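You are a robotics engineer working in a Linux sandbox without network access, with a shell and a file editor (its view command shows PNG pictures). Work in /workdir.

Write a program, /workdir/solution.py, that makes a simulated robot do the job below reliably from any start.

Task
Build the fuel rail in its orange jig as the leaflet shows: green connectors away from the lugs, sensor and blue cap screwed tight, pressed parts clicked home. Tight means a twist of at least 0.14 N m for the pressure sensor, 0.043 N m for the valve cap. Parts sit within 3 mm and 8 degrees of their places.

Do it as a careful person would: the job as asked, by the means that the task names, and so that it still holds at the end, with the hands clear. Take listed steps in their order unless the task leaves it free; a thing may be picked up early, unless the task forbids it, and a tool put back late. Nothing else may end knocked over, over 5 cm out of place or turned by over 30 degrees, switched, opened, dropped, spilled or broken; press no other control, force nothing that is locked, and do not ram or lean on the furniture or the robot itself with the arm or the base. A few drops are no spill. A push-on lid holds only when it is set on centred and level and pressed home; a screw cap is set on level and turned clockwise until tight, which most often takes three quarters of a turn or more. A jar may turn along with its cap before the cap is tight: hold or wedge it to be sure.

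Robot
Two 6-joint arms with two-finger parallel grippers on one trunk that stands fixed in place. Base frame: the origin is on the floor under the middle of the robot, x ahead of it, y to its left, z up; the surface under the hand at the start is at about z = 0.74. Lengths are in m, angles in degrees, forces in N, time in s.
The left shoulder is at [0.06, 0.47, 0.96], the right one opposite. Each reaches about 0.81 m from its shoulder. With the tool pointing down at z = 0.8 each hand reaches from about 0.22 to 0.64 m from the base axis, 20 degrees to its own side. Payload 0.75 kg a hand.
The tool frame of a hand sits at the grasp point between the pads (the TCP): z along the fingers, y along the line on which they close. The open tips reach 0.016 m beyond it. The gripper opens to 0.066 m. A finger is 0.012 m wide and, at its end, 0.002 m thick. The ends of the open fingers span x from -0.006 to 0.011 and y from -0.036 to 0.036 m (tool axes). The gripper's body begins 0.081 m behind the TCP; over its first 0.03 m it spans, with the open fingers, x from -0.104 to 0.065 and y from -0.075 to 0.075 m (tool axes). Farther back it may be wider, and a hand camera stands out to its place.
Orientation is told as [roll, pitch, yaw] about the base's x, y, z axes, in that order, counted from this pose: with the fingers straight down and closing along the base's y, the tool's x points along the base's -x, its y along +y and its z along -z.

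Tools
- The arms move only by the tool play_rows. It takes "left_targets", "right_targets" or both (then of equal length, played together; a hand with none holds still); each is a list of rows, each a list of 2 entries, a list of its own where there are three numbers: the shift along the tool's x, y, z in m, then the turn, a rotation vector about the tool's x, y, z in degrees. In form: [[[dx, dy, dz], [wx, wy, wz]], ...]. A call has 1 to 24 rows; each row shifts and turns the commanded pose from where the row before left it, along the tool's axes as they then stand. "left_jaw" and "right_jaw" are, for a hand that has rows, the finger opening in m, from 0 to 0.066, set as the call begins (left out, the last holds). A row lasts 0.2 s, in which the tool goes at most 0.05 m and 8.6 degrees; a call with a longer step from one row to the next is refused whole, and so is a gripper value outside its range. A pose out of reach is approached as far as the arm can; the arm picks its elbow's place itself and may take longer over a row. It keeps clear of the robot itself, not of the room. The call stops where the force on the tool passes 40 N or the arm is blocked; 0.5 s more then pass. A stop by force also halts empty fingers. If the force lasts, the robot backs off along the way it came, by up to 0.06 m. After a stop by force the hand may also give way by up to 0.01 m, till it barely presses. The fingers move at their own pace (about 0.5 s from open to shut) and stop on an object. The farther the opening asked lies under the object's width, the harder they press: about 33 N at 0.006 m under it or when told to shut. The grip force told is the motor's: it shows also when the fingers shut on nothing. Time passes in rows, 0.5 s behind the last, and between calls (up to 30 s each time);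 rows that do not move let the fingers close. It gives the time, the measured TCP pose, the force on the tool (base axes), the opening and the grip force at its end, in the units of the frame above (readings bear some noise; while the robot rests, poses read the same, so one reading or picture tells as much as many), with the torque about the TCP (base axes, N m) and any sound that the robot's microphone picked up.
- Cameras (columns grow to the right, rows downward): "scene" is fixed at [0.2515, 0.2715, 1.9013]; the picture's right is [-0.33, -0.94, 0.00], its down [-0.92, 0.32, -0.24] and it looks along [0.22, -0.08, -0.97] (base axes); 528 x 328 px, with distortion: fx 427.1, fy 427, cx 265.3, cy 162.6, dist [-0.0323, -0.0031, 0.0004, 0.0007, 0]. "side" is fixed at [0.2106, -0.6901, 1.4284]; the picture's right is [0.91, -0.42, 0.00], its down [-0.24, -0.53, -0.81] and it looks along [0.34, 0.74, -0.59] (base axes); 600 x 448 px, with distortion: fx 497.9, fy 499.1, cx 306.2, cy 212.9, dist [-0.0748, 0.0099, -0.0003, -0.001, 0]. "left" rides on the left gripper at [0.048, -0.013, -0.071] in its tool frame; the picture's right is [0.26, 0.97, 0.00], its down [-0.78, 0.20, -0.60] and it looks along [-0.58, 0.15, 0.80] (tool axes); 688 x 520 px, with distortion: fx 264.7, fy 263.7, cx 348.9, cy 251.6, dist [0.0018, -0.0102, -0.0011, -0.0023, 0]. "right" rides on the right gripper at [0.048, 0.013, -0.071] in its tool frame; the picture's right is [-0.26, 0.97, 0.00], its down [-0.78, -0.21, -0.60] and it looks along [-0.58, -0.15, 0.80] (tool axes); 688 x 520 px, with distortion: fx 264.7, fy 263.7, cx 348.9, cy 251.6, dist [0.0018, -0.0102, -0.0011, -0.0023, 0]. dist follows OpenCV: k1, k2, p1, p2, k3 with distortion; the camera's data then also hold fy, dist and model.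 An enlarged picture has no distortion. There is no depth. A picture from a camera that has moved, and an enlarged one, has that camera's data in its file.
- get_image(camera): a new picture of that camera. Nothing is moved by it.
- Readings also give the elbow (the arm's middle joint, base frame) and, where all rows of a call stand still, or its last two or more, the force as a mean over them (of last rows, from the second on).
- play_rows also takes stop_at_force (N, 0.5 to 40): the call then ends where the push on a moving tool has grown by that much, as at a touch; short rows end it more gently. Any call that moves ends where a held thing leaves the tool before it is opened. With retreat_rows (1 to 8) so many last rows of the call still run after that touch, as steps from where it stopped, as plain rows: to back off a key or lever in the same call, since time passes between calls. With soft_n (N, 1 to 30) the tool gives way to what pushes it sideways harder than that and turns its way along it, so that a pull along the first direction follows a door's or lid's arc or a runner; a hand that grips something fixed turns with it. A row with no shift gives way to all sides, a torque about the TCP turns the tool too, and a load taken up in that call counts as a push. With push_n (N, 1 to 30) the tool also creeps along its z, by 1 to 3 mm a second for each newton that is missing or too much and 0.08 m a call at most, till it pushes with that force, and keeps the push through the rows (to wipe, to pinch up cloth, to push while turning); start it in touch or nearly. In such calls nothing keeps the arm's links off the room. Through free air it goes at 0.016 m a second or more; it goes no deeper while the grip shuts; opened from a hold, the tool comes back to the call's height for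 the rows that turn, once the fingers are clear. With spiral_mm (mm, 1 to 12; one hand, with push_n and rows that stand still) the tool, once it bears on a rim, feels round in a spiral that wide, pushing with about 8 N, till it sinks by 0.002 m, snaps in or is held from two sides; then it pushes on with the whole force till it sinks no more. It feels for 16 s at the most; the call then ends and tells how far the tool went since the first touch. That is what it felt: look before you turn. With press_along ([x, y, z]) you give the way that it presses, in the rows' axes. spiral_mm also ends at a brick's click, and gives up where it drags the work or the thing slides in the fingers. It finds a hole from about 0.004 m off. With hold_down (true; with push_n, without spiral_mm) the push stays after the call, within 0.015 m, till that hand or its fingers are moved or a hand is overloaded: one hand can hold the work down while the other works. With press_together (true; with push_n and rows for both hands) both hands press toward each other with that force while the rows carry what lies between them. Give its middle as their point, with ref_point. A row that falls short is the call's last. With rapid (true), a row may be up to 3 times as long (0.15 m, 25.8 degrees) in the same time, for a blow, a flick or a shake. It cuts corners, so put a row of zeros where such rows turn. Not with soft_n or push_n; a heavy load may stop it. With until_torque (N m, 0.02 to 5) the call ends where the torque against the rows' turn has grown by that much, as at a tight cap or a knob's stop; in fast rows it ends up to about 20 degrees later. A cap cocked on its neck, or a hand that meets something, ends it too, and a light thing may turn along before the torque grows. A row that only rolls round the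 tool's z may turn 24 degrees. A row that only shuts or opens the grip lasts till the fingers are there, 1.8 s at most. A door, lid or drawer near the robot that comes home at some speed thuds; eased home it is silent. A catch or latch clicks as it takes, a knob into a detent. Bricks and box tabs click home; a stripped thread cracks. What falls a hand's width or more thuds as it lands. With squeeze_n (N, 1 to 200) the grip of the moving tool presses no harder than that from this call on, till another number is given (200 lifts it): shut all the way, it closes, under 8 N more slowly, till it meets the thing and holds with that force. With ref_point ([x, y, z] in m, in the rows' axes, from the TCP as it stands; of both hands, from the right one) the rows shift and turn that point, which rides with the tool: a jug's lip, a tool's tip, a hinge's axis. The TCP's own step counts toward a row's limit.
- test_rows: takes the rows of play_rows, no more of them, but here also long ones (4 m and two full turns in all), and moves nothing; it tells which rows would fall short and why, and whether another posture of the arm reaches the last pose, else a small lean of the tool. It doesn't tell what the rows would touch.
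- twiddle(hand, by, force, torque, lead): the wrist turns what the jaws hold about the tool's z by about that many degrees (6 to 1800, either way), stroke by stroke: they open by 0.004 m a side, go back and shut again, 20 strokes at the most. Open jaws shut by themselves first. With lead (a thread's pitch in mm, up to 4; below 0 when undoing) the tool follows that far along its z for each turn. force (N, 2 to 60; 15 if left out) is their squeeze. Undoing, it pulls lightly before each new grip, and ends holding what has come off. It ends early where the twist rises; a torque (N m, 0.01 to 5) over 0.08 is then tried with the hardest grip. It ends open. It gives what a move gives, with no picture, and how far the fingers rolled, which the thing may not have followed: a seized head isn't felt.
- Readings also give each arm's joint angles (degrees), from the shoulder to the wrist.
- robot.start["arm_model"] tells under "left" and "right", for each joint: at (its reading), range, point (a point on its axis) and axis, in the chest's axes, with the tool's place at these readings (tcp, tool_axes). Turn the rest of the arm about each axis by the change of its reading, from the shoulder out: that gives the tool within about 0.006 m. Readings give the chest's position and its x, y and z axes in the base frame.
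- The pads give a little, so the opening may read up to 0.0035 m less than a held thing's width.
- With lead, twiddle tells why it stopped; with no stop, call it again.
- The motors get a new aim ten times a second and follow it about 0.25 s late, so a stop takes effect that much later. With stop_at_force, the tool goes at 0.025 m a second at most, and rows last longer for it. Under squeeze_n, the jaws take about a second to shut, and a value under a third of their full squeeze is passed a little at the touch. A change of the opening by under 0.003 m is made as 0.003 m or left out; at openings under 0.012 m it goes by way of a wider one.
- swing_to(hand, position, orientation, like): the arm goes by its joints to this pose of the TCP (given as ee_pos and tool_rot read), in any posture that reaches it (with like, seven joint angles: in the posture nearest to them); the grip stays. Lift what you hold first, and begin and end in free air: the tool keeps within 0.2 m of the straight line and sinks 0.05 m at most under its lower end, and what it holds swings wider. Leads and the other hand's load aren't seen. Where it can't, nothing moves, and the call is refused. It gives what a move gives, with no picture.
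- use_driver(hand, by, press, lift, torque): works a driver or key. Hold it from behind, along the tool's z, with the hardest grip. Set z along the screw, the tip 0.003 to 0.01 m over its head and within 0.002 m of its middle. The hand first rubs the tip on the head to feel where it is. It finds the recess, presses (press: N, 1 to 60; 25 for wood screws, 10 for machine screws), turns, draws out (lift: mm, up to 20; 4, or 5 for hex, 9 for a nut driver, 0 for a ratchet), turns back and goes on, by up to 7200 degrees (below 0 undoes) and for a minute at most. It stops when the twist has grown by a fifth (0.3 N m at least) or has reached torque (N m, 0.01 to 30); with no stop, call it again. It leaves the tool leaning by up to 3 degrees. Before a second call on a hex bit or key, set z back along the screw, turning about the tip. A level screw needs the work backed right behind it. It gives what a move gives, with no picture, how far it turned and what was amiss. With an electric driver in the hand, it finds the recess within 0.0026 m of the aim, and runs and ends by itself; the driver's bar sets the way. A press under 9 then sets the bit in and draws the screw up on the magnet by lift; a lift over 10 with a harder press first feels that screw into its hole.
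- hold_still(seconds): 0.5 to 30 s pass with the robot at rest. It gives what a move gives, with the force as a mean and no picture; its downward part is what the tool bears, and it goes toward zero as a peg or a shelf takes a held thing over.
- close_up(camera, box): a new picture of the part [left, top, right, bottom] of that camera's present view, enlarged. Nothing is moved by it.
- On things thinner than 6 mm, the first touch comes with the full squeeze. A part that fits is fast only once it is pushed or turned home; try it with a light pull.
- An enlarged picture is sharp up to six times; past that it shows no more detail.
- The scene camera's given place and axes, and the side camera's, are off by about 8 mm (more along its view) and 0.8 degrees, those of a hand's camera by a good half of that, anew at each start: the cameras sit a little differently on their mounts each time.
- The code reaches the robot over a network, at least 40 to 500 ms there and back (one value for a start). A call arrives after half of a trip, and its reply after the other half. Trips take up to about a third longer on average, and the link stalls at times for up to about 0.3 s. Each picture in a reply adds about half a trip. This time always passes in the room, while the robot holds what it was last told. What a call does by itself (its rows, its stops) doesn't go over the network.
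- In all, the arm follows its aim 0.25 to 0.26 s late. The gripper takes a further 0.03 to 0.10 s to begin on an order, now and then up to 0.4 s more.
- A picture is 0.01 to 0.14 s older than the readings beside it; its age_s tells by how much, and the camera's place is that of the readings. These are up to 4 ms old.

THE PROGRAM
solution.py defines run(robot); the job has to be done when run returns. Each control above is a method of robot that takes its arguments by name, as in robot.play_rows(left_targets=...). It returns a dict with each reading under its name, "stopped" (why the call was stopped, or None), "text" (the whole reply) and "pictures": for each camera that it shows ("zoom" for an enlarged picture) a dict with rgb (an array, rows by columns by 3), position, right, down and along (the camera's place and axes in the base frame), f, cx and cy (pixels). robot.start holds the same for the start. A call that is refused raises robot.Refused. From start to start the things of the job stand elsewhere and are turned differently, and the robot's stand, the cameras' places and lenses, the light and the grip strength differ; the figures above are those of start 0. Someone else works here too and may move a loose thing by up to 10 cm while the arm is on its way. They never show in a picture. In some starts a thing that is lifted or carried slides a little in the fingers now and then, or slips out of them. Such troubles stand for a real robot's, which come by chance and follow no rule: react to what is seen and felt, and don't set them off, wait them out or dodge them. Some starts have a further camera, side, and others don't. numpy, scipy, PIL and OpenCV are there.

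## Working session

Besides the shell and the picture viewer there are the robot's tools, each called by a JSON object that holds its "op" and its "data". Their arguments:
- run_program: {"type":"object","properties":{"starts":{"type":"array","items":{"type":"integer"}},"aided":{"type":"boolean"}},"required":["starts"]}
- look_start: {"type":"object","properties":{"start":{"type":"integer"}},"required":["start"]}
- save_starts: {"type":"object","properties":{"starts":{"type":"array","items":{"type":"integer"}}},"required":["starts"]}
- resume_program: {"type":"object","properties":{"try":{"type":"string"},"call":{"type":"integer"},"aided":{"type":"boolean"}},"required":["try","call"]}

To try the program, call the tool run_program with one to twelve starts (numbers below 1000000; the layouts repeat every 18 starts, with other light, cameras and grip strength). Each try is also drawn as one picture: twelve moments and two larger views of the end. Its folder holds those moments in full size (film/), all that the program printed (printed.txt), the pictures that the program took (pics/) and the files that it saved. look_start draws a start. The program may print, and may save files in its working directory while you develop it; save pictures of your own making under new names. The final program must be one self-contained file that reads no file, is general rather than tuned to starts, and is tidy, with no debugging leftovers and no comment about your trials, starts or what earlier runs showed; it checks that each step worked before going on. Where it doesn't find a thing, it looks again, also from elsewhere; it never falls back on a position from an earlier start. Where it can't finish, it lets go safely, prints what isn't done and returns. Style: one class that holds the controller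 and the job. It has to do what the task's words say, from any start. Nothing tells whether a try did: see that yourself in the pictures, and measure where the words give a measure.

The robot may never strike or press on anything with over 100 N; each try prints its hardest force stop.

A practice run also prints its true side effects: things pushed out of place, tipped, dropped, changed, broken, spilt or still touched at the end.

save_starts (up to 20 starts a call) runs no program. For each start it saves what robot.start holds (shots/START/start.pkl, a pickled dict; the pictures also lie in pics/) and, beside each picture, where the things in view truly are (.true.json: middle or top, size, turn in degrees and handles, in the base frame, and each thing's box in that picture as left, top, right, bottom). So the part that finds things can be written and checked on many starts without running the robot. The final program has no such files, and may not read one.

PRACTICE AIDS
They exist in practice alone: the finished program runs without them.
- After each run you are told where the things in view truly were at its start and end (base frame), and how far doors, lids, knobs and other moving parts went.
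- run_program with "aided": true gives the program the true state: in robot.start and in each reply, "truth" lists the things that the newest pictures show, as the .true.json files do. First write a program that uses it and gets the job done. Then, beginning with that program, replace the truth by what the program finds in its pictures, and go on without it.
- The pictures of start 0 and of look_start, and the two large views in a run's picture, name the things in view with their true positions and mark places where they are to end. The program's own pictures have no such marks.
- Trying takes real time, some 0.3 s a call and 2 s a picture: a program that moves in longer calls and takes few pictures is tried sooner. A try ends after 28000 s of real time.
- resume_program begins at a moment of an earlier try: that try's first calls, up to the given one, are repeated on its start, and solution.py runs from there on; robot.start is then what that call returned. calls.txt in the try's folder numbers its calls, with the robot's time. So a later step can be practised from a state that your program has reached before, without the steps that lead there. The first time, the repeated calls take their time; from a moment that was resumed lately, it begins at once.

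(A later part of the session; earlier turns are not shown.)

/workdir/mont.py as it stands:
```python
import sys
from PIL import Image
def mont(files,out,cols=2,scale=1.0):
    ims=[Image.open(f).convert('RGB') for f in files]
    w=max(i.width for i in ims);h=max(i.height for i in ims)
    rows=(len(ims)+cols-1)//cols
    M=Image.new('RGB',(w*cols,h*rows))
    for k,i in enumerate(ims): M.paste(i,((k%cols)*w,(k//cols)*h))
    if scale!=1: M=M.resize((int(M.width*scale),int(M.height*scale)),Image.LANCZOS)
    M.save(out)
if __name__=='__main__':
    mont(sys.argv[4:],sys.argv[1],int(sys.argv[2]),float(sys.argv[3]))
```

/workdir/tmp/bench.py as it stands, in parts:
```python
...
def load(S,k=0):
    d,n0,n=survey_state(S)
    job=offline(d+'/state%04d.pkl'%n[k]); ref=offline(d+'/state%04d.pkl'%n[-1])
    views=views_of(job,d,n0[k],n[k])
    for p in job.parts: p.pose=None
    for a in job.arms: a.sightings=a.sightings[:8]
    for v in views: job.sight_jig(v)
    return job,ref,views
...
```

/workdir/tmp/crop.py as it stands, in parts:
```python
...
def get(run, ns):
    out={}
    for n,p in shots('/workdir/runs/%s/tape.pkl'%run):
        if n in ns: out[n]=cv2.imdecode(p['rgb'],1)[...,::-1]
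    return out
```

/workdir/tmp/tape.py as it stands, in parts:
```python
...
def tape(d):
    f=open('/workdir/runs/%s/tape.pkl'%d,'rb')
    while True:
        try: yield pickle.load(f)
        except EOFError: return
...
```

{"op": "run_program", "data": {"starts": [0,9,12,16,5,2]}}

```text
start 0: the program ran to its end; ended at 1391 s after 637 calls; force stops 0; side effects: none; picture: runs/043_start0/film.png
truly, at the start (base frame, m): fuel rail middle [0.651, 0.078, 0.769], turned -92.0 degrees; cushion ring middle [0.419, 0.633, 0.745], turned -69.0 degrees; nozzle cap middle [0.299, 0.193, 0.749], turned 174.0 degrees; cushion ring middle [0.304, 0.501, 0.745], turned -59.0 degrees; nozzle cap middle [0.716, 0.389, 0.749], turned -104.0 degrees; cushion ring middle [0.407, 0.381, 0.745], turned 162.0 degrees; nozzle cap middle [0.467, 0.475, 0.749], turned -146.0 degrees; cushion ring middle [0.358, 0.268, 0.745], turned 109.0 degrees; nozzle cap middle [0.678, 0.458, 0.749], turned 116.0 degrees; fuel injector middle [0.4, 0.186, 0.748], turned 147.0 degrees; fuel injector middle [0.495, 0.054, 0.756], turned 116.0 degrees; fuel injector middle [0.597, 0.461, 0.748], turned 35.0 degrees; fuel injector middle [0.419, 0.126, 0.748], turned -84.0 degrees; pressure sensor middle [0.621, -0.342, 0.752], turned -95.0 degrees; pulse damper middle [0.577, 0.14, 0.756], turned -104.0 degrees; mounting bush middle [0.612, -0.294, 0.749], turned -178.0 degrees
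truly, at the end (base frame, m): fuel rail middle [0.519, 0.1, 0.795], turned -90.0 degrees; cushion ring middle [0.419, 0.633, 0.745], turned -69.0 degrees; nozzle cap middle [0.299, 0.193, 0.749], turned 174.0 degrees; cushion ring middle [0.304, 0.501, 0.745], turned -59.0 degrees; nozzle cap middle [0.716, 0.389, 0.749], turned -104.0 degrees; cushion ring middle [0.407, 0.381, 0.745], turned 162.0 degrees; nozzle cap middle [0.467, 0.475, 0.749], turned -146.0 degrees; cushion ring middle [0.358, 0.268, 0.745], turned 109.0 degrees; nozzle cap middle [0.678, 0.458, 0.749], turned 116.0 degrees; fuel injector middle [0.4, 0.186, 0.748], turned 147.0 degrees; fuel injector middle [0.323, 0.032, 0.748], turned 100.0 degrees; fuel injector middle [0.597, 0.461, 0.748], turned 35.0 degrees; fuel injector middle [0.419, 0.126, 0.748], turned -84.0 degrees; pressure sensor middle [0.505, 0.1, 0.808], turned -14.0 degrees; pulse damper middle [0.505, 0.007, 0.801], turned -79.0 degrees; mounting bush middle [0.531, 0.004, 0.783], turned -148.0 degrees
Not done: bush, injector, injector, injector, injector, ring, ring, ring, ring, nozzle cap, nozzle cap, nozzle cap, nozzle cap.

start 9: the program ran to its end; ended at 1407 s after 757 calls; force stops 0; side effects: none; picture: runs/043_start9/film.png
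truly, at the start (base frame, m): fuel rail middle [0.628, 0.07, 0.769], turned -100.0 degrees; cushion ring middle [0.374, 0.533, 0.745], turned -67.0 degrees; nozzle cap middle [0.329, 0.337, 0.749], turned -116.0 degrees; cushion ring middle [0.758, 0.55, 0.745], turned -1.0 degrees; nozzle cap middle [0.305, 0.3, 0.749], turned 164.0 degrees; cushion ring middle [0.68, 0.597, 0.745], turned -180.0 degrees; nozzle cap middle [0.326, 0.412, 0.749], turned 170.0 degrees; cushion ring middle [0.34, 0.16, 0.745], turned 161.0 degrees; nozzle cap middle [0.413, 0.34, 0.749], turned 99.0 degrees; fuel injector middle [0.683, 0.338, 0.748], turned -60.0 degrees; fuel injector middle [0.488, 0.155, 0.756], turned 73.0 degrees; fuel injector middle [0.713, 0.477, 0.748], turned -40.0 degrees; fuel injector middle [0.296, 0.46, 0.748], turned 165.0 degrees; pressure sensor middle [0.522, -0.029, 0.76], turned 95.0 degrees; pulse damper middle [0.603, -0.147, 0.756], turned -161.0 degrees; mounting bush middle [0.708, -0.196, 0.749], turned 57.0 degrees
truly, at the end (base frame, m): fuel rail middle [0.519, 0.1, 0.795], turned -90.0 degrees; cushion ring middle [0.374, 0.533, 0.745], turned -67.0 degrees; nozzle cap middle [0.329, 0.337, 0.749], turned -116.0 degrees; cushion ring middle [0.758, 0.55, 0.745], turned -1.0 degrees; nozzle cap middle [0.305, 0.3, 0.749], turned 164.0 degrees; cushion ring middle [0.68, 0.597, 0.745], turned -180.0 degrees; nozzle cap middle [0.326, 0.412, 0.749], turned 170.0 degrees; cushion ring middle [0.34, 0.16, 0.745], turned 161.0 degrees; nozzle cap middle [0.413, 0.34, 0.749], turned 99.0 degrees; fuel injector middle [0.683, 0.338, 0.748], turned -60.0 degrees; fuel injector middle [0.396, 0.07, 0.748], turned 46.0 degrees; fuel injector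 middle [0.713, 0.477, 0.748], turned -40.0 degrees; fuel injector middle [0.296, 0.46, 0.748], turned 165.0 degrees; pressure sensor middle [0.505, 0.1, 0.808], turned -173.0 degrees; pulse damper middle [0.505, 0.007, 0.801], turned -15.0 degrees; mounting bush middle [0.528, 0.006, 0.782], turned -176.0 degrees
Not done: bush, injector, injector, injector, injector, ring, ring, ring, ring, nozzle cap, nozzle cap, nozzle cap, nozzle cap.

start 12: the program ran to its end; ended at 2050 s after 1009 calls; force stops 0; side effects: none; picture: runs/043_start12/film.png
truly, at the start (base frame, m): fuel rail middle [0.604, -0.041, 0.769], turned -89.0 degrees; cushion ring middle [0.587, 0.258, 0.745], turned 170.0 degrees; nozzle cap middle [0.452, 0.23, 0.749], turned -80.0 degrees; cushion ring middle [0.69, 0.294, 0.745], turned 36.0 degrees; nozzle cap middle [0.553, 0.092, 0.749], turned -19.0 degrees; cushion ring middle [0.403, 0.02, 0.745], turned 127.0 degrees; nozzle cap middle [0.651, 0.192, 0.749], turned -110.0 degrees; cushion ring middle [0.257, 0.033, 0.745], turned -80.0 degrees; nozzle cap middle [0.321, 0.355, 0.749], turned 42.0 degrees; fuel injector middle [0.454, 0.31, 0.748], turned -120.0 degrees; fuel injector middle [0.377, 0.211, 0.749], turned 146.0 degrees; fuel injector middle [0.538, 0.046, 0.748], turned 169.0 degrees; fuel injector middle [0.46, 0.127, 0.753], turned 80.0 degrees; pressure sensor middle [0.498, -0.134, 0.76], turned 26.0 degrees; pulse damper middle [0.418, -0.461, 0.756], turned -67.0 degrees; mounting bush middle [0.588, -0.446, 0.749], turned 79.0 degrees
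truly, at the end (base frame, m): fuel rail middle [0.468, -0.1, 0.795], turned -90.0 degrees; cushion ring middle [0.455, 0.04, 0.847], turned 137.0 degrees; nozzle cap middle [0.454, 0.04, 0.861], turned -109.0 degrees; cushion ring middle [0.455, -0.146, 0.847], turned -57.0 degrees; nozzle cap middle [0.455, -0.146, 0.861], turned -63.0 degrees; cushion ring middle [0.455, -0.239, 0.847], turned 102.0 degrees; nozzle cap middle [0.455, -0.24, 0.861], turned -170.0 degrees; cushion ring middle [0.455, -0.053, 0.847], turned 170.0 degrees; nozzle cap middle [0.454, -0.054, 0.861], turned -78.0 degrees; fuel injector middle [0.445, 0.04, 0.826], turned -90.0 degrees; fuel injector middle [0.445, -0.053, 0.826], turned -91.0 degrees; fuel injector middle [0.446, -0.239, 0.826], turned -90.0 degrees; fuel injector middle [0.445, -0.146, 0.826], turned -90.0 degrees; pressure sensor middle [0.455, -0.1, 0.808], turned 150.0 degrees; pulse damper middle [0.455, -0.193, 0.801], turned -52.0 degrees; mounting bush middle [0.481, -0.193, 0.779], turned 169.0 degrees
The fuel rail is built.

start 16: the program ran to its end; ended at 1395 s after 771 calls; force stops 0; side effects: none; picture: runs/043_start16/film.png
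truly, at the start (base frame, m): fuel rail middle [0.608, -0.188, 0.769], turned -88.0 degrees; cushion ring middle [0.669, 0.199, 0.745], turned -151.0 degrees; nozzle cap middle [0.551, 0.028, 0.749], turned -4.0 degrees; cushion ring middle [0.375, 0.163, 0.745], turned 105.0 degrees; nozzle cap middle [0.288, 0.213, 0.749], turned 156.0 degrees; cushion ring middle [0.53, -0.104, 0.745], turned 89.0 degrees; nozzle cap middle [0.433, 0.033, 0.749], turned 139.0 degrees; cushion ring middle [0.437, 0.173, 0.745], turned -125.0 degrees; nozzle cap middle [0.408, -0.033, 0.749], turned 18.0 degrees; fuel injector middle [0.688, 0.107, 0.748], turned -15.0 degrees; fuel injector middle [0.613, 0.154, 0.748], turned 103.0 degrees; fuel injector middle [0.496, -0.23, 0.756], turned -80.0 degrees; fuel injector middle [0.356, -0.143, 0.748], turned -178.0 degrees; pressure sensor middle [0.572, -0.556, 0.752], turned -16.0 degrees; pulse damper middle [0.631, -0.576, 0.756], turned 58.0 degrees; mounting bush middle [0.554, -0.443, 0.749], turned -11.0 degrees
truly, at the end (base frame, m): fuel rail middle [0.468, -0.2, 0.795], turned -90.0 degrees; cushion ring middle [0.669, 0.199, 0.745], turned -151.0 degrees; nozzle cap middle [0.551, 0.028, 0.749], turned -4.0 degrees; cushion ring middle [0.375, 0.163, 0.745], turned 105.0 degrees; nozzle cap middle [0.288, 0.213, 0.749], turned 156.0 degrees; cushion ring middle [0.53, -0.104, 0.745], turned 89.0 degrees; nozzle cap middle [0.433, 0.033, 0.749], turned 139.0 degrees; cushion ring middle [0.437, 0.173, 0.745], turned -125.0 degrees; nozzle cap middle [0.408, -0.033, 0.749], turned 18.0 degrees; fuel injector middle [0.688, 0.107, 0.748], turned -15.0 degrees; fuel injector middle [0.445, -0.153, 0.826], turned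 -90.0 degrees; fuel injector middle [0.445, -0.06, 0.826], turned -90.0 degrees; fuel injector middle [0.215, 0.03, 0.748], turned 176.0 degrees; pressure sensor middle [0.455, -0.2, 0.808], turned 80.0 degrees; pulse damper middle [0.455, -0.293, 0.801], turned 116.0 degrees; mounting bush middle [0.481, -0.107, 0.779], turned 164.0 degrees
Not done: injector, injector, ring, ring, ring, ring, nozzle cap, nozzle cap, nozzle cap, nozzle cap.

start 5: the program ran to its end; ended at 1769 s after 927 calls; force stops 0; side effects: none; picture: runs/043_start5/film.png
truly, at the start (base frame, m): fuel rail middle [0.66, 0.145, 0.769], turned -89.0 degrees; cushion ring middle [0.346, 0.194, 0.745], turned 117.0 degrees; nozzle cap middle [0.36, 0.453, 0.749], turned 93.0 degrees; cushion ring middle [0.284, 0.483, 0.745], turned 124.0 degrees; nozzle cap middle [0.427, 0.256, 0.749], turned -19.0 degrees; cushion ring middle [0.574, 0.038, 0.745], turned 4.0 degrees; nozzle cap middle [0.602, 0.254, 0.749], turned -172.0 degrees; cushion ring middle [0.378, 0.522, 0.745], turned 110.0 degrees; nozzle cap middle [0.525, 0.34, 0.749], turned -120.0 degrees; fuel injector middle [0.615, 0.446, 0.748], turned 127.0 degrees; fuel injector middle [0.613, 0.497, 0.748], turned -67.0 degrees; fuel injector middle [0.701, 0.545, 0.748], turned -60.0 degrees; fuel injector middle [0.699, 0.404, 0.751], turned 28.0 degrees; pressure sensor middle [0.41, 0.036, 0.752], turned -100.0 degrees; pulse damper middle [0.553, -0.059, 0.764], turned 43.0 degrees; mounting bush middle [0.421, -0.111, 0.749], turned 61.0 degrees
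truly, at the end (base frame, m): fuel rail middle [0.518, 0.1, 0.795], turned -90.0 degrees; cushion ring middle [0.505, 0.146, 0.847], turned 163.0 degrees; nozzle cap middle [0.504, 0.239, 0.861], turned 125.0 degrees; cushion ring middle [0.505, 0.054, 0.847], turned 166.0 degrees; nozzle cap middle [0.504, 0.053, 0.861], turned -19.0 degrees; cushion ring middle [0.505, -0.04, 0.847], turned 14.0 degrees; nozzle cap middle [0.505, -0.04, 0.861], turned 113.0 degrees; cushion ring middle [0.505, 0.239, 0.847], turned 87.0 degrees; nozzle cap middle [0.505, 0.146, 0.861], turned -83.0 degrees; fuel injector middle [0.495, 0.146, 0.826], turned -90.0 degrees; fuel injector middle [0.495, 0.239, 0.826], turned -89.0 degrees; fuel injector middle [0.495, 0.053, 0.826], turned -90.0 degrees; fuel injector middle [0.495, -0.04, 0.826], turned -90.0 degrees; pressure sensor middle [0.505, 0.1, 0.808], turned -167.0 degrees; pulse damper middle [0.505, 0.007, 0.801], turned -119.0 degrees; mounting bush middle [0.531, 0.007, 0.779], turned -145.0 degrees
The fuel rail is built.

start 2: the program ran to its end; ended at 2389 s after 1189 calls; force stops 0; side effects: none; picture: runs/043_start2/film.png
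truly, at the start (base frame, m): fuel rail middle [0.322, -0.128, 0.769], turned 83.0 degrees; cushion ring middle [0.51, 0.439, 0.745], turned 75.0 degrees; nozzle cap middle [0.483, 0.305, 0.749], turned 152.0 degrees; cushion ring middle [0.376, 0.104, 0.745], turned 160.0 degrees; nozzle cap middle [0.544, 0.284, 0.749], turned 179.0 degrees; cushion ring middle [0.568, 0.39, 0.745], turned 162.0 degrees; nozzle cap middle [0.396, 0.183, 0.749], turned 133.0 degrees; cushion ring middle [0.647, 0.279, 0.745], turned -80.0 degrees; nozzle cap middle [0.616, 0.357, 0.749], turned 0.0 degrees; fuel injector middle [0.477, -0.069, 0.756], turned -174.0 degrees; fuel injector middle [0.46, 0.432, 0.748], turned -29.0 degrees; fuel injector middle [0.32, 0.215, 0.748], turned -167.0 degrees; fuel injector middle [0.521, 0.069, 0.754], turned -6.0 degrees; pressure sensor middle [0.512, -0.226, 0.76], turned 141.0 degrees; pulse damper middle [0.707, -0.382, 0.756], turned 86.0 degrees; mounting bush middle [0.462, 0.002, 0.757], turned -146.0 degrees
truly, at the end (base frame, m): fuel rail middle [0.468, -0.051, 0.795], turned -90.0 degrees; cushion ring middle [0.455, -0.004, 0.847], turned 45.0 degrees; nozzle cap middle [0.455, -0.191, 0.861], turned 63.0 degrees; cushion ring middle [0.455, -0.096, 0.847], turned 121.0 degrees; nozzle cap middle [0.455, -0.097, 0.861], turned 165.0 degrees; cushion ring middle [0.455, 0.089, 0.847], turned 162.0 degrees; nozzle cap middle [0.455, 0.089, 0.861], turned 162.0 degrees; cushion ring middle [0.454, -0.19, 0.847], turned -177.0 degrees; nozzle cap middle [0.455, -0.004, 0.861], turned -29.0 degrees; fuel injector middle [0.445, 0.089, 0.826], turned -90.0 degrees; fuel injector middle [0.445, -0.004, 0.826], turned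 -90.0 degrees; fuel injector middle [0.445, -0.097, 0.826], turned -90.0 degrees; fuel injector middle [0.445, -0.19, 0.826], turned -91.0 degrees; pressure sensor middle [0.455, -0.051, 0.808], turned 113.0 degrees; pulse damper middle [0.455, -0.144, 0.801], turned -78.0 degrees; mounting bush middle [0.481, 0.042, 0.779], turned 175.0 degrees
The fuel rail is built.
```

```bash
cd /workdir; for d in runs/043_*; do echo "== $d"; grep -E "checkpoint|Traceback|Error|stopped" $d/log.txt | awk '{printf "%s %s %s %s %s| ", $1,$2,$5,$6,$7}'; echo; done
```

```text
== runs/043_start0
#110 t=220 survey  | #164 t=368 rail DONE | #189 t=417 inlet cap DONE| #196 play_rows: row 6 (left| #228 t=488 damper DONE | #306 t=701 valve cap DONE| #402 t=938 sensor DONE | #437 t=1013 bush DONE | #636 t=1379 bush FAILED | 
== runs/043_start12
#108 t=200 survey  | #156 t=332 rail DONE | #181 t=370 inlet cap DONE| #205 t=406 damper DONE | #275 t=562 valve cap DONE| #455 t=926 sensor DONE | #494 t=1004 bush DONE | #546 t=1111 bush DONE | #596 t=1213 injector DONE | #633 t=1287 injector DONE | #673 t=1370 injector DONE | #728 t=1479 injector DONE | #753 t=1522 ring DONE | #778 t=1570 ring DONE | #818 t=1653 ring DONE | #867 t=1746 ring DONE | #897 t=1796 nozzle cap DONE| #934 t=1876 nozzle cap DONE| #970 t=1960 nozzle cap DONE| #1008 t=2045 nozzle cap DONE| 
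== runs/043_start16
#110 t=173 survey  | #152 t=280 rail DONE | #178 t=317 inlet cap DONE| #297 t=506 damper DONE | #360 t=645 valve cap DONE| #469 t=886 sensor DONE | #518 t=978 bush DONE | #593 t=1102 bush DONE | #630 t=1169 injector DONE | #669 t=1243 injector DONE | #767 t=1386 injector FAILED | 
== runs/043_start2
#108 t=195 survey  | #169 t=351 rail DONE | #195 t=391 inlet cap DONE| #418 t=796 damper DONE | #491 play_rows: row 13 (left| #505 t=1012 valve cap DONE| #613 t=1267 sensor DONE | #646 t=1329 bush DONE | #700 t=1442 bush DONE | #732 t=1500 injector DONE | #769 t=1577 injector DONE | #789 play_rows: row 5 (left| #847 t=1718 injector DONE | #896 t=1819 injector DONE | #927 t=1872 ring DONE | #977 t=1963 ring DONE | #1021 t=2052 ring DONE | #1065 t=2139 ring DONE | #1088 t=2178 nozzle cap DONE| #1108 t=2210 nozzle cap DONE| #1147 t=2294 nozzle cap DONE| #1188 t=2384 nozzle cap DONE| 
== runs/043_start5
#106 t=168 survey  | #162 t=301 rail DONE | #185 t=339 inlet cap DONE| #247 t=461 damper DONE | #315 play_rows: row 24 (left| #330 t=666 valve cap DONE| #432 t=886 sensor DONE | #468 t=952 bush DONE | #516 t=1037 bush DONE | #561 t=1124 injector DONE | #607 t=1216 injector DONE | #655 t=1308 injector DONE | #711 t=1419 injector DONE | #737 t=1459 ring DONE | #763 t=1497 ring DONE | #789 t=1538 ring DONE | #815 t=1580 ring DONE | #838 t=1617 nozzle cap DONE| #865 t=1654 nozzle cap DONE| #886 t=1684 nozzle cap DONE| #926 t=1763 nozzle cap DONE| 
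== runs/043_start9
#105 t=160 survey  | #171 t=323 rail DONE | #193 t=360 inlet cap DONE| #229 t=427 damper DONE | #348 t=702 valve cap DONE| #459 t=924 sensor DONE | #504 t=1000 bush DONE | #756 t=1393 bush FAILED | 
```

```bash
cd /workdir && sed -n '/#437 t=1013.*checkpoint/,$p' runs/043_start0/log.txt | cut -c1-260
```

```text
#437 t=1013 cpu=84 checkpoint bush DONE
#437 t=1013 cpu=84 STEP bush [93. 26.]
#437 t=1013 cpu=85   cant [-0.4  0.   0.9] 26.0
#437 t=1013 cpu=85 take bush [394.3  96.3   9.2] tilt 90
#440 t=1024 cpu=85   follow bush f0440_41.jpg merit 0.82 [-0.2  0.2  0.3] [ 0.2 -0.1 -0.2]
#443 t=1030 cpu=85   close_on right w 9.8 end 1 lean 100 open 8.6 [ 0.3 -0.7] q [18. 53. 64. -0. 55. 17.]
#444 t=1032 cpu=86 meeting cost 8.6 fitting 6.8
#448 t=1043 cpu=86   follow bush f0448_42.jpg merit 0.83 [-0.   0.6  0. ] [-0.8 -0.4  0.1]
#451 t=1050 cpu=86   close_on left w 17.8 end 0 lean 10 open 16.3 [ 0.4 -0.4] q [36. 43. 65. 43. 99. 53.]
#453 t=1054 cpu=86 handed [True, False] [16.3, 18.2]
#457 t=1065 cpu=86   follow bush f0457_43.jpg merit 0.84 [ 0.  -0.1  0.1] [-0.1 -0.1 -0. ]
#457 t=1065 cpu=86   follow rail f0457_44.jpg merit 0.78 [-0.6  0.1  0.2] [-0.   0.  -0.1]
#464 t=1076 cpu=86   push left at [-0.4 -0.6  5.5] 3:3.7 3:0.5 3:0.1 5:0.2 no click [-0.3  0.8  1. ] open 16.3 q [41. 60. 43. 10. 57. 65.]
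#469 t=1083 cpu=86   follow rail f0469_45.jpg merit 0.69 [-0.1  0.3  0.2] [-0.  0.  0.]
#469 t=1083 cpu=87   follow bush f0469_46.jpg merit 0.38 [3.9 0.3 1.9] [-0.9 25.5  0.2]
#469 t=1083 cpu=87   inspect None
#469 t=1083 cpu=87 LOST bush
#469 t=1083 cpu=87 survey [93. 26.  0.] 73.76017805117361
#475 t=1090 cpu=87 views 4
#475 t=1090 cpu=87 surveyed; missing ['bush'] rss 472 129
#475 t=1090 cpu=87 survey [93. 26.  0.] 173.76017805117363
#484 t=1104 cpu=88 views 6
#484 t=1104 cpu=89 surveyed; missing ['bush'] rss 472 129
#484 t=1104 cpu=89 survey None 2000.0
#533 t=1182 cpu=91 views 32
#533 t=1182 cpu=102 surveyed; missing ['bush'] rss 501 138
#533 t=1182 cpu=102 survey None 2000.0
#585 t=1283 cpu=104 views 32
#585 t=1283 cpu=111 surveyed; missing ['bush'] rss 501 138
#585 t=1283 cpu=111 survey None 2000.0
#636 t=1379 cpu=113 views 32
#636 t=1379 cpu=119 surveyed; missing ['bush'] rss 501 138
#636 t=1379 cpu=119 checkpoint bush FAILED
```

```bash
cd /workdir && sed -n '/#504 t=1000.*checkpoint/,$p' runs/043_start9/log.txt | cut -c1-260
```

```text
#504 t=1000 cpu=84 checkpoint bush DONE
#504 t=1000 cpu=84 STEP bush [93. 26.]
#504 t=1000 cpu=86   cant [-0.3  0.1  0.9] 20.0
#504 t=1000 cpu=86 SHOVE bush [286.1 208.7   9.8] room inf
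#507 t=1016 cpu=90   follow bush f0507_43.jpg merit 0.79 [ 0.2 -0.4  0.8] [-2.2 -2.8 -2.1]
#513 t=1028 cpu=90 LOST bush
#513 t=1028 cpu=90 survey [317.7  202.58   0.  ] 73.76017805117361
#519 t=1032 cpu=90 views 4
#519 t=1032 cpu=91 surveyed; missing [] rss 471 131
#519 t=1032 cpu=91 shoved (array([292. , 214.8,   8.7]), 'room inf')
#519 t=1032 cpu=91 SHOVE bush [292.  214.8   8.7] room inf
#521 t=1044 cpu=97   follow bush f0521_44.jpg merit 0.76 [0.1 0.7 0.4] [-0.4 -1.9  2.7]
#527 t=1056 cpu=97 LOST bush
#527 t=1056 cpu=97 survey [321.56 200.93   0.  ] 73.76017805117361
#533 t=1061 cpu=97 views 4
#533 t=1061 cpu=98 surveyed; missing [] rss 471 131
#533 t=1061 cpu=98 shoved (array([310.8, 205.6,  11.1]), 'room 3.8')
#533 t=1061 cpu=98 take bush [310.8 205.6  11.1] tilt 94
#535 t=1066 cpu=98   follow bush f0535_45.jpg merit 0.76 [-0.2  0.2  0.1] [-0.6 -2.   1.4]
#538 t=1070 cpu=98   close_on right w 17.8 end 0 lean 55 open 16.3 [ 1.4 -1.4] q [13. 68. 44. 37. 43. 96.]
#541 t=1080 cpu=103   follow bush f0541_46.jpg merit 0.72 [-0.1  0.  -0.8] [ 0.1 -0.7 -0.3]
#545 t=1086 cpu=103 put down True [436.8  39.1   8.9]
#545 t=1086 cpu=103 take bush [436.8  39.1   8.9] tilt 90
#548 t=1093 cpu=103   follow bush f0548_47.jpg merit 0.75 [ 1.9 -2.5  0.4] [-0.3 -0.1 -0.1]
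#551 t=1098 cpu=104   close_on right w 9.8 end 1 lean -90 open 8.7 [ 0.8 -1.4] q [ 16.  46.  77.  -0.  59. -84.]
#552 t=1100 cpu=104 meeting cost 8.7 fitting 7.4
#556 t=1110 cpu=104   follow bush f0556_48.jpg merit 0.82 [-0.6  0.4  1.1] [ 1.5  1.6 -0.8]
#559 t=1115 cpu=104   close_on left w 17.8 end 0 lean 20 open 16.3 [-0.1  0.8] q [37. 38. 80. 38. 74. 41.]
#561 t=1119 cpu=104 handed [True, False] [16.3, 18.7]
#565 t=1130 cpu=104   follow bush f0565_49.jpg merit 0.82 [-0.1  0.1  0.1] [ 0.3  0.9 -0.3]
#565 t=1130 cpu=104   follow rail f0565_50.jpg merit 0.80 [-0.7 -0.   0.1] [-0.  0. -0.]
#578 t=1146 cpu=104   push left at [ 1.1 -0.7  6.1] 3:0.9 3:-0.5 3:-0.8 5:-0.6 no click [ 0.   1.1 -0.4] open 16.3 q [45. 61. 41. -2. 57. 60.]
#583 t=1152 cpu=105   follow rail f0583_51.jpg merit 0.82 [-0.3  0.2  0. ] [0.  0.  0.1]
#583 t=1152 cpu=105   follow bush f0583_52.jpg merit 0.07 [-0.2 -0.4 -0.3] [ 3. -2.  0.]
#583 t=1152 cpu=105   inspect None
#583 t=1152 cpu=105 LOST bush
#583 t=1152 cpu=105 survey [93. 26.  0.] 73.76017805117361
#589 t=1157 cpu=105 views 4
#589 t=1157 cpu=106 surveyed; missing ['bush'] rss 471 130
#589 t=1157 cpu=106 survey [93. 26.  0.] 173.76017805117363
#602 t=1174 cpu=106 views 8
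#602 t=1174 cpu=109 surveyed; missing ['bush'] rss 471 130
#602 t=1174 cpu=109 survey None 2000.0
#654 t=1242 cpu=111 views 32
#654 t=1242 cpu=119 surveyed; missing ['bush'] rss 496 139
#654 t=1242 cpu=119 survey None 2000.0
#704 t=1317 cpu=121 views 32
#704 t=1317 cpu=127 surveyed; missing ['bush'] rss 502 139
#704 t=1317 cpu=127 survey None 2000.0
#756 t=1393 cpu=129 views 32
#756 t=1393 cpu=138 surveyed; missing ['bush'] rss 502 139
#756 t=1393 cpu=138 checkpoint bush FAILED
```

```bash
cd /workdir && sed -n '/#669 t=1243.*checkpoint/,$p' runs/043_start16/log.txt | cut -c1-260
```

```text
#669 t=1243 cpu=123 checkpoint injector DONE
#669 t=1243 cpu=123 STEP injector [46.5  0. ]
#669 t=1243 cpu=124 take injector [-17.9 -88.6   8.5] tilt 89
#671 t=1247 cpu=124   follow injector f0671_80.jpg merit 0.72 [-0.1 -0.6 -0.7] [-0.7 -0.5  1.4]
#674 t=1252 cpu=124   close_on right w 15.6 end 0 lean 90 open 15.4 [-2.2 -2. ] q [ 47.  38.  94.   3.  47. -46.]
#677 t=1260 cpu=128   follow injector f0677_81.jpg merit 0.71 [0.1 0.3 0. ] [-0.7  0.4  1.9]
#681 t=1266 cpu=128 put down True [-188.5 -218.8    8.6]
#681 t=1266 cpu=128 take injector [-188.5 -218.8    8.6] tilt 90
#685 t=1279 cpu=128   follow injector f0685_82.jpg merit 0.76 [-0.4 -2.3 -0.8] [ 0.  -0.1  0.4]
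#690 t=1286 cpu=129   close_on left w 16.7 end 1 lean -100 open 26.0 FAILED q [ 72.  51.  57.  -9.  85. -18.]
#690 t=1286 cpu=129 take injector [-189.  -220.8    8. ] tilt 90
#692 t=1288 cpu=129   follow injector f0692_83.jpg merit 0.76 [-0.2  0.4 -0.3] [ 0.4 -0.4  0. ]
#697 t=1294 cpu=129   close_on left w 16.7 end 1 lean -100 open 26.0 FAILED q [ 72.  51.  58. -10.  85. -18.]
#697 t=1294 cpu=130 take injector [-189.2 -220.4    7.9] tilt 90
#699 t=1296 cpu=130   follow injector f0699_84.jpg merit 0.79 [ -1.6 -11.   -0.2] [ 0.2  0.7 -3.1]
#704 t=1302 cpu=130   close_on left w 16.7 end 1 lean -100 open 26.0 FAILED q [ 75.  48.  56. -10.  89. -20.]
#704 t=1302 cpu=130 take injector [-190.4 -233.6    7.3] tilt 90
#706 t=1305 cpu=130   follow injector f0706_85.jpg merit 0.79 [ 0.3  0.1 -0. ] [ 0.3 -0.4  0.1]
#711 t=1312 cpu=131   close_on left w 16.7 end 1 lean -100 open 26.0 FAILED q [ 74.  49.  61. -10.  83. -19.]
#711 t=1312 cpu=131 take injector [-190.1 -233.4    7.6] tilt 90
#713 t=1315 cpu=131   follow injector f0713_86.jpg merit 0.77 [-0.2 -0.   0.1] [ 0.2 -0.  -0. ]
#718 t=1321 cpu=131   close_on left w 16.7 end 1 lean -100 open 26.0 FAILED q [ 74.  50.  52. -10.  94. -20.]
#718 t=1321 cpu=132 take injector [-190.3 -233.5    7.7] tilt 90
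#720 t=1324 cpu=132   follow injector f0720_87.jpg merit 0.78 [ 0.1  0.  -0. ] [0.3 0.1 0. ]
#725 t=1330 cpu=132   close_on left w 16.7 end 1 lean -100 open 26.0 FAILED q [ 75.  51.  51. -11.  95. -19.]
#725 t=1330 cpu=132 take injector [-190.2 -233.4    7.7] tilt 90
#727 t=1333 cpu=132   follow injector f0727_88.jpg merit 0.78 [-0.2  0.1 -0.1] [-0.5 -0.   0. ]
#732 t=1340 cpu=133   close_on left w 16.7 end 1 lean -100 open 26.0 FAILED q [ 74.  50.  60. -10.  84. -20.]
#732 t=1340 cpu=133 take injector [-190.4 -233.3    7.6] tilt 90
#734 t=1343 cpu=133   follow injector f0734_89.jpg merit 0.77 [ 0.2 -0.1  0. ] [ 0.2 -0.  -0.1]
#739 t=1349 cpu=133   close_on left w 16.7 end 1 lean -100 open 26.0 FAILED q [ 75.  49.  54. -10.  92. -19.]
#739 t=1349 cpu=134 take injector [-190.2 -233.4    7.6] tilt 90
#741 t=1352 cpu=134   follow injector f0741_90.jpg merit 0.78 [-0.1  0.3  0.1] [0.2 0.3 0.1]
#746 t=1358 cpu=134   close_on left w 16.7 end 1 lean -100 open 26.0 FAILED q [ 74.  49.  58. -11.  87. -19.]
#746 t=1358 cpu=134 take injector [-190.3 -233.1    7.6] tilt 90
#748 t=1361 cpu=134   follow injector f0748_91.jpg merit 0.77 [-0.1 -0.2  0. ] [-0.1 -0.1 -0.1]
#753 t=1367 cpu=135   close_on left w 16.7 end 1 lean -100 open 26.0 FAILED q [ 74.  50.  58. -10.  86. -20.]
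#753 t=1367 cpu=135 take injector [-190.4 -233.4    7.7] tilt 90
#755 t=1370 cpu=135   follow injector f0755_92.jpg merit 0.76 [ 0.3  0.1 -0.1] [-0.3  0.2  0. ]
#760 t=1376 cpu=135   close_on left w 16.7 end 1 lean -100 open 26.0 FAILED q [ 74.  48.  59. -11.  85. -19.]
#760 t=1376 cpu=135 take injector [-190.1 -233.4    7.5] tilt 90
#762 t=1379 cpu=136   follow injector f0762_93.jpg merit 0.78 [-0.2 -0.3 -0.1] [ 0.1 -0.1 -0. ]
#767 t=1386 cpu=136   close_on left w 16.7 end 1 lean -100 open 26.0 FAILED q [ 75.  51.  50. -10.  95. -19.]
#767 t=1386 cpu=136 checkpoint injector FAILED
```

```bash
cd /workdir && python3 mont.py tmp/m.png 3 0.75 runs/043_start0/f0457_43.jpg runs/043_start0/f0469_46.jpg runs/043_start0/f0469_45.jpg runs/043_start9/f0565_49.jpg runs/043_start9/f0583_52.jpg runs/043_start9/f0583_51.jpg; grep -n "'text'" tmp/crop.py; cat tmp/crop.py; python3 - <<'E'
import pickle
f=open('/workdir/runs/043_start16/tape.pkl','rb'); n=-1
while True:
    try: name,k,r=pickle.load(f)
    except EOFError: break
    n+=1
    if 682<=n<=698: print(n,name,r.get('stopped'),r.get('left_ee_pos'),r.get('left_wrist_force'),r.get('left_grip_width'),[l for l in r['text'].split('\n') if not l.startswith(('left','right','chest','clock'))][:3] if name!='close_up' else '')
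E
```

```text
import sys, pickle, cv2, numpy as np
def shots(path):
    f=open(path,'rb'); n=-1
    while True:
        try: name,k,r=pickle.load(f)
        except EOFError: return
        n+=1
        if name=='close_up': yield n,r['pictures']['zoom']
def get(run, ns):
    out={}
    for n,p in shots('/workdir/runs/%s/tape.pkl'%run):
        if n in ns: out[n]=cv2.imdecode(p['rgb'],1)[...,::-1]
    return out
682 play_rows None [0.209, 0.5564, 1.0089] [-0.4, -0.9, 0.2] 0.0255 []
683 play_rows None [0.209, 0.5564, 1.0089] [-1.2, -0.1, 0.5] 0.0255 []
684 play_rows None [0.2446, -0.0056, 0.8094] [-5.3, 15.5, -2.7] 0.0454 []
685 close_up None None None None 
686 swing_to None [0.2447, -0.0056, 0.8097] [1.6, -2.2, -0.9] 0.0454 []
687 play_rows None [0.2455, -0.0011, 0.774] [1.8, -7.0, 3.4] 0.0255 []
688 play_rows None [0.2452, -0.0007, 0.7721] [1.5, -6.5, 4.2] 0.0 []
689 play_rows None [0.2455, -0.0004, 0.7717] [-2.5, 5.2, 3.2] 0.026 []
690 play_rows None [0.2457, -0.0065, 0.8132] [3.8, -13.8, -1.1] 0.026 []
691 play_rows None [0.2473, -0.0065, 0.8123] [-0.9, 0.0, -1.6] 0.046 []
692 close_up None None None None 
693 swing_to None [0.2473, -0.0065, 0.8122] [2.5, -7.2, -1.4] 0.046 []
694 play_rows None [0.2479, -0.0001, 0.7744] [1.1, -6.6, 4.3] 0.026 []
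695 play_rows None [0.2474, 0.0012, 0.7715] [2.2, -8.5, 3.9] 0.0 []
696 play_rows None [0.2482, 0.002, 0.7712] [-0.2, 5.3, 2.5] 0.026 []
697 play_rows None [0.2482, -0.0051, 0.8136] [3.0, -15.1, -0.8] 0.026 []
698 play_rows None [0.2467, -0.0058, 0.8119] [5.0, -17.4, 0.0] 0.046 []
```

View /workdir/tmp/m.png

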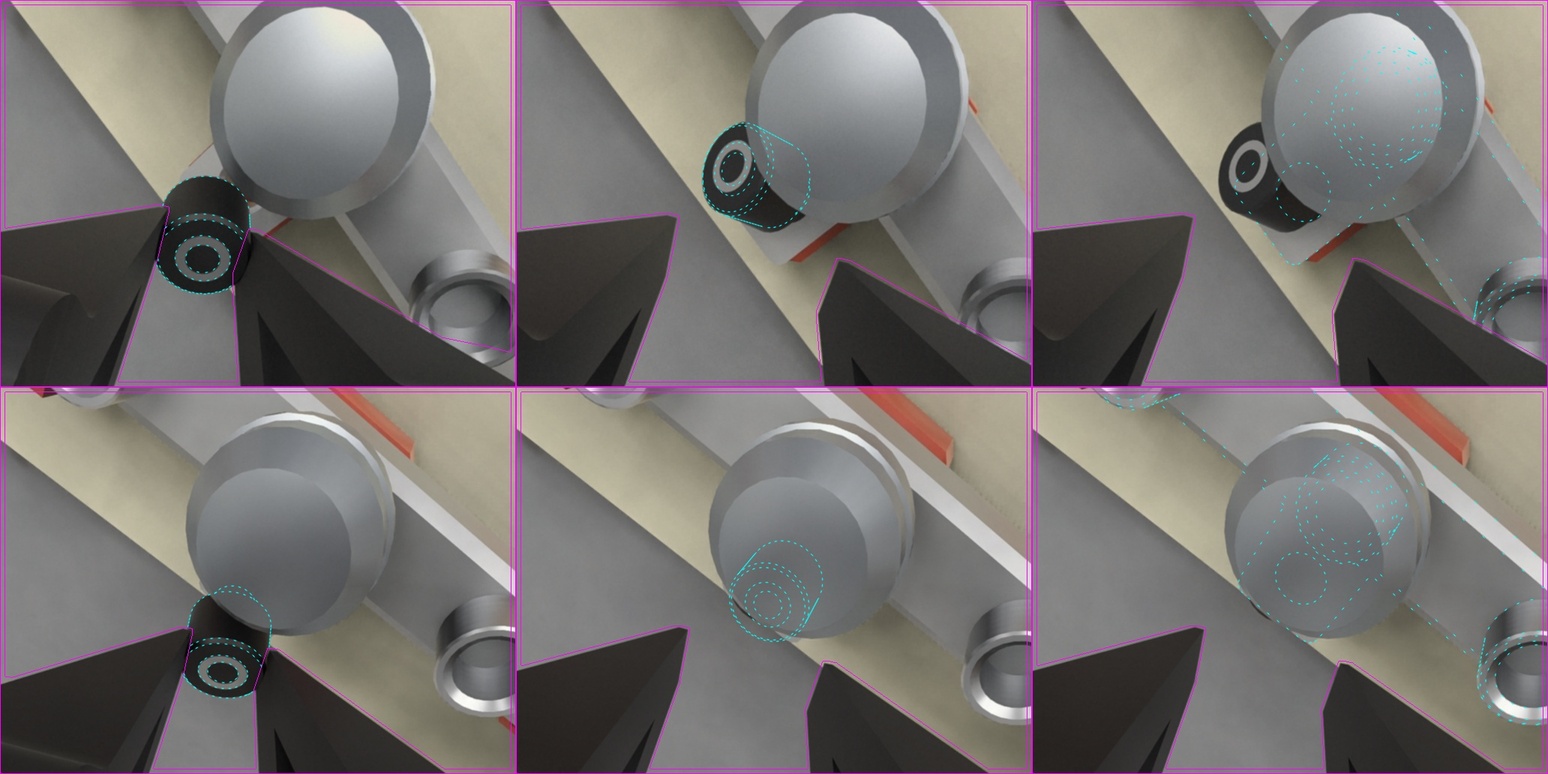

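```bash
cd /workdir && grep -h "play_rows:" runs/043_*/log.txt runs/039_*/log.txt | grep -v heard | cut -c1-330; cat src/c_vision.py | sed -n 1,200p
```

```text
   #196 play_rows: stopped in row 6 (left hand): the held thing left the tool; the commanded pose is now the measured one
   #491 play_rows: stopped in row 13 (left hand): the held thing left the tool; the commanded pose is now the measured one
   #789 play_rows: stopped in row 5 (left hand): the held thing left the tool; the commanded pose is now the measured one
   #315 play_rows: stopped in row 24 (left hand): the held thing left the tool; the commanded pose is now the measured one
   #495 play_rows: stopped in row 4 (left hand): the force on the tool passed its limit at 40 N (the readings are from after the stop); the commanded pose is now the measured one
   #611 play_rows: stopped in row 5 (left hand): the held thing left the tool; the commanded pose is now the measured one
   #681 play_rows: stopped in row 8 (left hand): the held thing left the tool; the commanded pose is now the measured one
   #181 play_rows: stopped in row 6 (right hand): the held thing left the tool; the commanded pose is now the measured one
   #618 play_rows: stopped in row 4 (right hand): the held thing left the tool; the commanded pose is now the measured one


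# ---------------------------------------------------------------- seeing

PAINT_HUES = np.array([0, 0, 0, 40, 29, 60, 83, 75, 174, 238]) * DEG
PAINT_DEPTHS = np.array([1, 1, 1, 0.98, 1.25, 1.16, 1.3, 0.78, 0.75, 0.76])


def project(view, points):
    """Pixels of points that are given in the camera's frame."""
    return points[..., :2] / np.maximum(points[..., 2:], 2.0) * view.focal + view.centre


def rays(view, pixels):
    """The directions in the world that these pixels look along."""
    flat = (np.asarray(pixels) - view.centre) / view.focal
    return np.concatenate([flat, np.ones_like(flat[..., :1])], -1) @ view.pose[:3, :3].T


def on_level(view, pixels, height):
    """Where these pixels' rays meet a level."""
    way, eye = rays(view, pixels), view.pose[:3, 3]
    return eye + way * ((height - eye[2]) / np.minimum(way[..., 2:], -1e-3))


def fill(image, pixels, value):
    corners = cv2.convexHull(np.clip(pixels * 8, -1e6, 1e6).round().astype(np.int32))
    cv2.fillConvexPoly(image, corners, value, shift=3)


def in_sight(view, points):
    """The pixels of points given in the camera's frame, and whether these are in the picture and past the fingers."""
    pixels = project(view, points)
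    whole = np.clip(pixels.round(), 0, np.array(view.masked.shape[::-1]) - 1).astype(int)
    return pixels, (points[..., 2] > 20) & (view.masked[whole[..., 1], whole[..., 0]] == 0)


def tones_of(rgb, grey):
    """Log brightness and two log colour ratios, all zero for the table's grey."""
    logs = cv2.log(cv2.GaussianBlur(rgb.astype(np.float32), (0, 0), 0.8) * np.float32(128 / grey) + 8)
    mix = np.float32([[1 / 3, 1 / 3, 1 / 3, -np.log(136)], [1, -1, 0, 0], [0.5, 0.5, -1, 0]])
    return cv2.transform(logs, mix)


def likeness(tones, paint, width=12 * DEG):
    """How well tones agree with a paint, from 0 to 1."""
    light, a, b = np.moveaxis(tones, -1, 0)
    depth = np.hypot(a, b) + 1e-6
    agreement = (a * np.cos(PAINT_HUES[paint]) + b * np.sin(PAINT_HUES[paint])) / depth
    coloured = np.exp((agreement - 1) / width ** 2) * np.clip(depth / PAINT_DEPTHS[paint] / 0.3 - 1, 0, 1)
    plain = np.clip((0.5 - depth) / 0.2, 0, 1)
    return np.where(paint > BLACK, coloured, np.where(paint == BLACK, plain * np.clip(-light / 0.3 - 0.7, 0, 1), plain))


def edges(view, shape, pose, blockers=()):
    """The edges of a drawing that the picture can show, where the (drawing, pose) blockers let it."""
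    to_camera = inverse(view.pose) @ pose
    eye = inverse(to_camera)[:3, 3]
    rows = outline(shape, eye)
    rows = rows[in_sight(view, carried(to_camera, rows[:, :3]))[1]]
    rows = rows[~hidden(shape, rows[:, :3] + 0.25 * rows[:, 9:12], eye)]
    for other, other_pose in blockers:
        to_other = inverse(other_pose) @ pose
        points, other_eye = carried(to_other, rows[:, :3] + 0.8 * unit(eye - rows[:, :3])), carried(to_other, eye)
        near = np.linalg.norm(np.cross(other.middle - other_eye, unit(points - other_eye)), axis=1) < other.radius
        if near.any():
            near[near] = hidden(other, points[near], other_eye)
            rows = rows[~near]
    return rows


def trace(view, rows, pose):
    """Pixels of edge rows, the way across each, and how fast it moves that way with the drawing's pose."""
    to_camera = inverse(view.pose) @ pose
    rotation, points = to_camera[:3, :3], carried(to_camera, rows[:, :3])
    pixels = project(view, points)
    along = unit(project(view, points + 0.05 * rows[:, 3:6] @ rotation.T) - pixels)
    across = along[:, ::-1] * [1, -1]
    way = ((project(view, points + 0.05 * rows[:, 6:9] @ rotation.T) - pixels) * across).sum(1)
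    across *= np.where(way < 0, -1, 1)[:, None]
    pull = np.c_[across, -(across * points[:, :2]).sum(1) / points[:, 2]] * (view.focal / points[:, 2:]) @ rotation
    return pixels, across, np.c_[pull, np.cross(rows[:, :3], pull)]


def misses(view, rows, pixels, across, width):
    """How far the picture's edge lies from each drawn one, and how sure it is that there is one."""
    steps = np.arange(-int(3 * width) - 5, int(3 * width) + 6)
    profile = 0
    for aside in (-2, 0, 2):
        at = pixels[:, None] + across[:, None] * steps[:, None] + aside * across[:, None, ::-1] * [1, -1]
        profile = profile + cv2.remap(view.tones, at.astype(np.float32), None, cv2.INTER_LINEAR,
                                      borderMode=cv2.BORDER_REPLICATE) / 3
    tints = np.exp(profile[..., :1] * 0.5) * profile * [0, 0.7, 0.7] + np.exp(profile[..., :1] * 0.5) * [2, 0, 0]
    slope = np.linalg.norm(tints[:, 2:] - tints[:, :-2], axis=2)[:, 1:-1] / 2
    before, here, after = slope[:, :-2], slope[:, 1:-1], slope[:, 2:]
    peak = (here >= before) & (here > after)
    offsets = steps[3:-3] + np.where(peak, 0.5 * (before - after) / np.minimum(before - 2 * here + after, -1e-9), 0)
    inner, outer = rows[:, 12:13].astype(int), rows[:, 13:14].astype(int)
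    beyond = np.where(outer == BACKDROP, 1 - 0.8 * (inner > BLACK) * likeness(profile[:, 6:], inner),
                      0.1 + 0.9 * likeness(profile[:, 6:], outer))
    darker = np.where((inner == BLACK) & (outer == BACKDROP) & (profile[:, :-6, 0] > profile[:, 6:, 0]), 0.3, 1)
    strength = peak * here ** 2 / (here ** 2 + 0.018 ** 2) * (0.1 + 0.9 * likeness(profile[:, :-6], inner))
    weights = strength * beyond * darker * np.exp(-0.5 * (offsets / width) ** 2)
    total = weights.sum(1)
    return (weights * offsets).sum(1) / (total + 1e-9), total / (total + 0.15)


def refine(views, shape, pose, doubt, widths=(3, 2, 1.5, 1, 1), blockers=(), expected=None):
    """Moves a drawing onto its edges in the views; `doubt` is the covariance of the expected pose at its middle."""
    expected = pose if expected is None else expected
    to_middle = adjoint(shift(*-shape.middle))
    belief = to_middle.T @ np.linalg.inv(doubt) @ to_middle
    seen, evidence, support = [], np.zeros((6, 6)), [np.zeros(1)]
    for k, width in enumerate(widths):
        if k % 3 == 0:
            seen = [(view, edges(view, shape, pose, blockers)) for view in views]
            seen = [(view, rows) for view, rows in seen if len(rows) > 5]
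        evidence, pull, support = np.zeros((6, 6)), belief @ difference(pose, expected), [np.zeros(1)]
        for view, rows in seen:
            pixels, across, slopes = trace(view, rows, pose)
            offsets, sure = misses(view, rows, pixels, across, width)
            weighted = slopes.T * sure / (2 * width) ** 2
            evidence += weighted @ slopes
            pull += weighted @ offsets
            support.append(sure[rows[:, 12] != rows[:, 13]])
        pose = pose @ nudge(np.linalg.solve(evidence + belief, pull))
    support, stray = np.concatenate(support), difference(pose, expected)
    return Record(pose=pose, score=support.mean(), count=len(support), evidence=evidence,
                  stray=np.sqrt(stray @ belief @ stray))


def edge_distances(tones):
    """For eight directions, each pixel's distance to the nearest edge that is crossed in that direction."""
    gx, gy = cv2.Sobel(tones, -1, 1, 0), cv2.Sobel(tones, -1, 0, 1)
    best = ((gx * gx + gy * gy) * np.float32([1, 0.4, 0.4])).argmax(2)[..., None]
    gx, gy = np.take_along_axis(gx, best, 2)[..., 0], np.take_along_axis(gy, best, 2)[..., 0]
    lines = cv2.Canny((gx * 1000).astype(np.int16), (gy * 1000).astype(np.int16), 110, 180, L2gradient=True) > 0
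    direction = np.arctan2(gy, gx) * 8 / np.pi
    return np.float16([np.minimum(cv2.distanceTransform(np.uint8(~(lines & (abs((direction - k + 4) % 8 - 4) < 0.9))),
                                                        cv2.DIST_L2, 3), 99) for k in range(8)])


def direction_bins(across):
    return np.round(np.arctan2(across[:, 1], across[:, 0]) * 8 / np.pi).astype(int) % 8


def search(view, shape, pose, doubt, rng, blockers=()):
    """Finds a drawing that may lie many pixels off, by breeding the poses whose outline comes nearest to edges."""
    rows = edges(view, shape, pose, blockers)
    rows = rows[rows[:, 12] != rows[:, 13]]
    rows = rows[::max(1, len(rows) // 150)]
    if len(rows) < 20:
        return pose
    if not hasattr(view, 'distances'):
        view.distances = edge_distances(view.tones)
    pixels, across, _ = trace(view, rows, pose)
    root = adjoint(shift(*shape.middle)) @ np.linalg.cholesky(doubt)
    slopes = np.stack([project(view, carried(inverse(view.pose) @ pose @ nudge(1e-3 * step), rows[:, :3])) - pixels
                       for step in root.T]) * 1e3
    reach = max(np.sqrt((slopes ** 2).sum((0, 2)).mean()), 4.0)
    bins, last = direction_bins(across), np.array(view.masked.shape[::-1]) - 1
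    trials = rng.normal(size=(2000, 6))
    for cap in np.geomspace(min(reach, 25), 3, 3 + int(2 * np.log2(reach / 3))):
        at = np.clip(pixels + np.tensordot(trials, slopes, 1) + 0.5, 0, last).astype(int)
        cost = np.minimum(view.distances[bins, at[..., 1], at[..., 0]], cap).mean(1) / cap
        best = trials[np.argsort(cost + 0.002 * (trials ** 2).sum(1))[:40]]
        trials = np.vstack([best, best[rng.integers(0, 20, 500)] +
                            0.6 * rng.multivariate_normal(np.zeros(6), np.cov(best.T), 500)])
    return pose @ nudge(root @ trials[0])


def plan_view(view, image, height, corner, size, cell):
    """A picture redrawn from above as if all of it lay at one height, and which cells it shows."""
    x, y = np.meshgrid(corner[0] + cell * np.arange(size[0]), corner[1] + cell * np.arange(size[1]))
    points = carried(inverse(view.pose), np.stack([x, y, np.full(x.shape, height)], -1))
    pixels, shown = in_sight(view, points)
    return cv2.remap(image, pixels.astype(np.float32), None, cv2.INTER_LINEAR), shown


def jig_guess(view):
    """The level pose at which the jig's blocks best cover what is orange in the picture, and how well."""
    cell, half = 4.0, 56
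    corner = view.pose[:2, 3] - 640
    orange = np.float32(likeness(view.tones, ORANGE, 9 * DEG))
    orange, shown = plan_view(view, orange, 22.0, corner, (320, 320), cell)
    orange = cv2.GaussianBlur(np.float32(orange * shown), (0, 0), 1.5)
    best = Record(score=0.0, pose=None)
    for yaw in np.arange(0, 360, 4) * DEG:
        pattern = np.zeros((2 * half + 1, 2 * half + 1), np.float32)
        for box in ORANGE_BLOCKS + [(190, 200, -14, 14), (-200, -190, -14, 14)]:
            fill(pattern, carried(turn('z', yaw), block(*box, 0, 1))[:, :2] / cell + half, 1.0)
        _, score, _, at = cv2.minMaxLoc(cv2.matchTemplate(orange, pattern / pattern.sum(), cv2.TM_CCORR))
        if score > best.score:
            best = Record(score=score, pose=shift(*(corner + (np.array(at) + half) * cell)) @ turn('z', yaw))
    return best


def silhouette(view, things, lowest=-np.inf):
    """The pixels that (drawing, pose) things cover, leaving out their pieces below some height."""
    covered = np.zeros(view.masked.shape, np.uint8)
```

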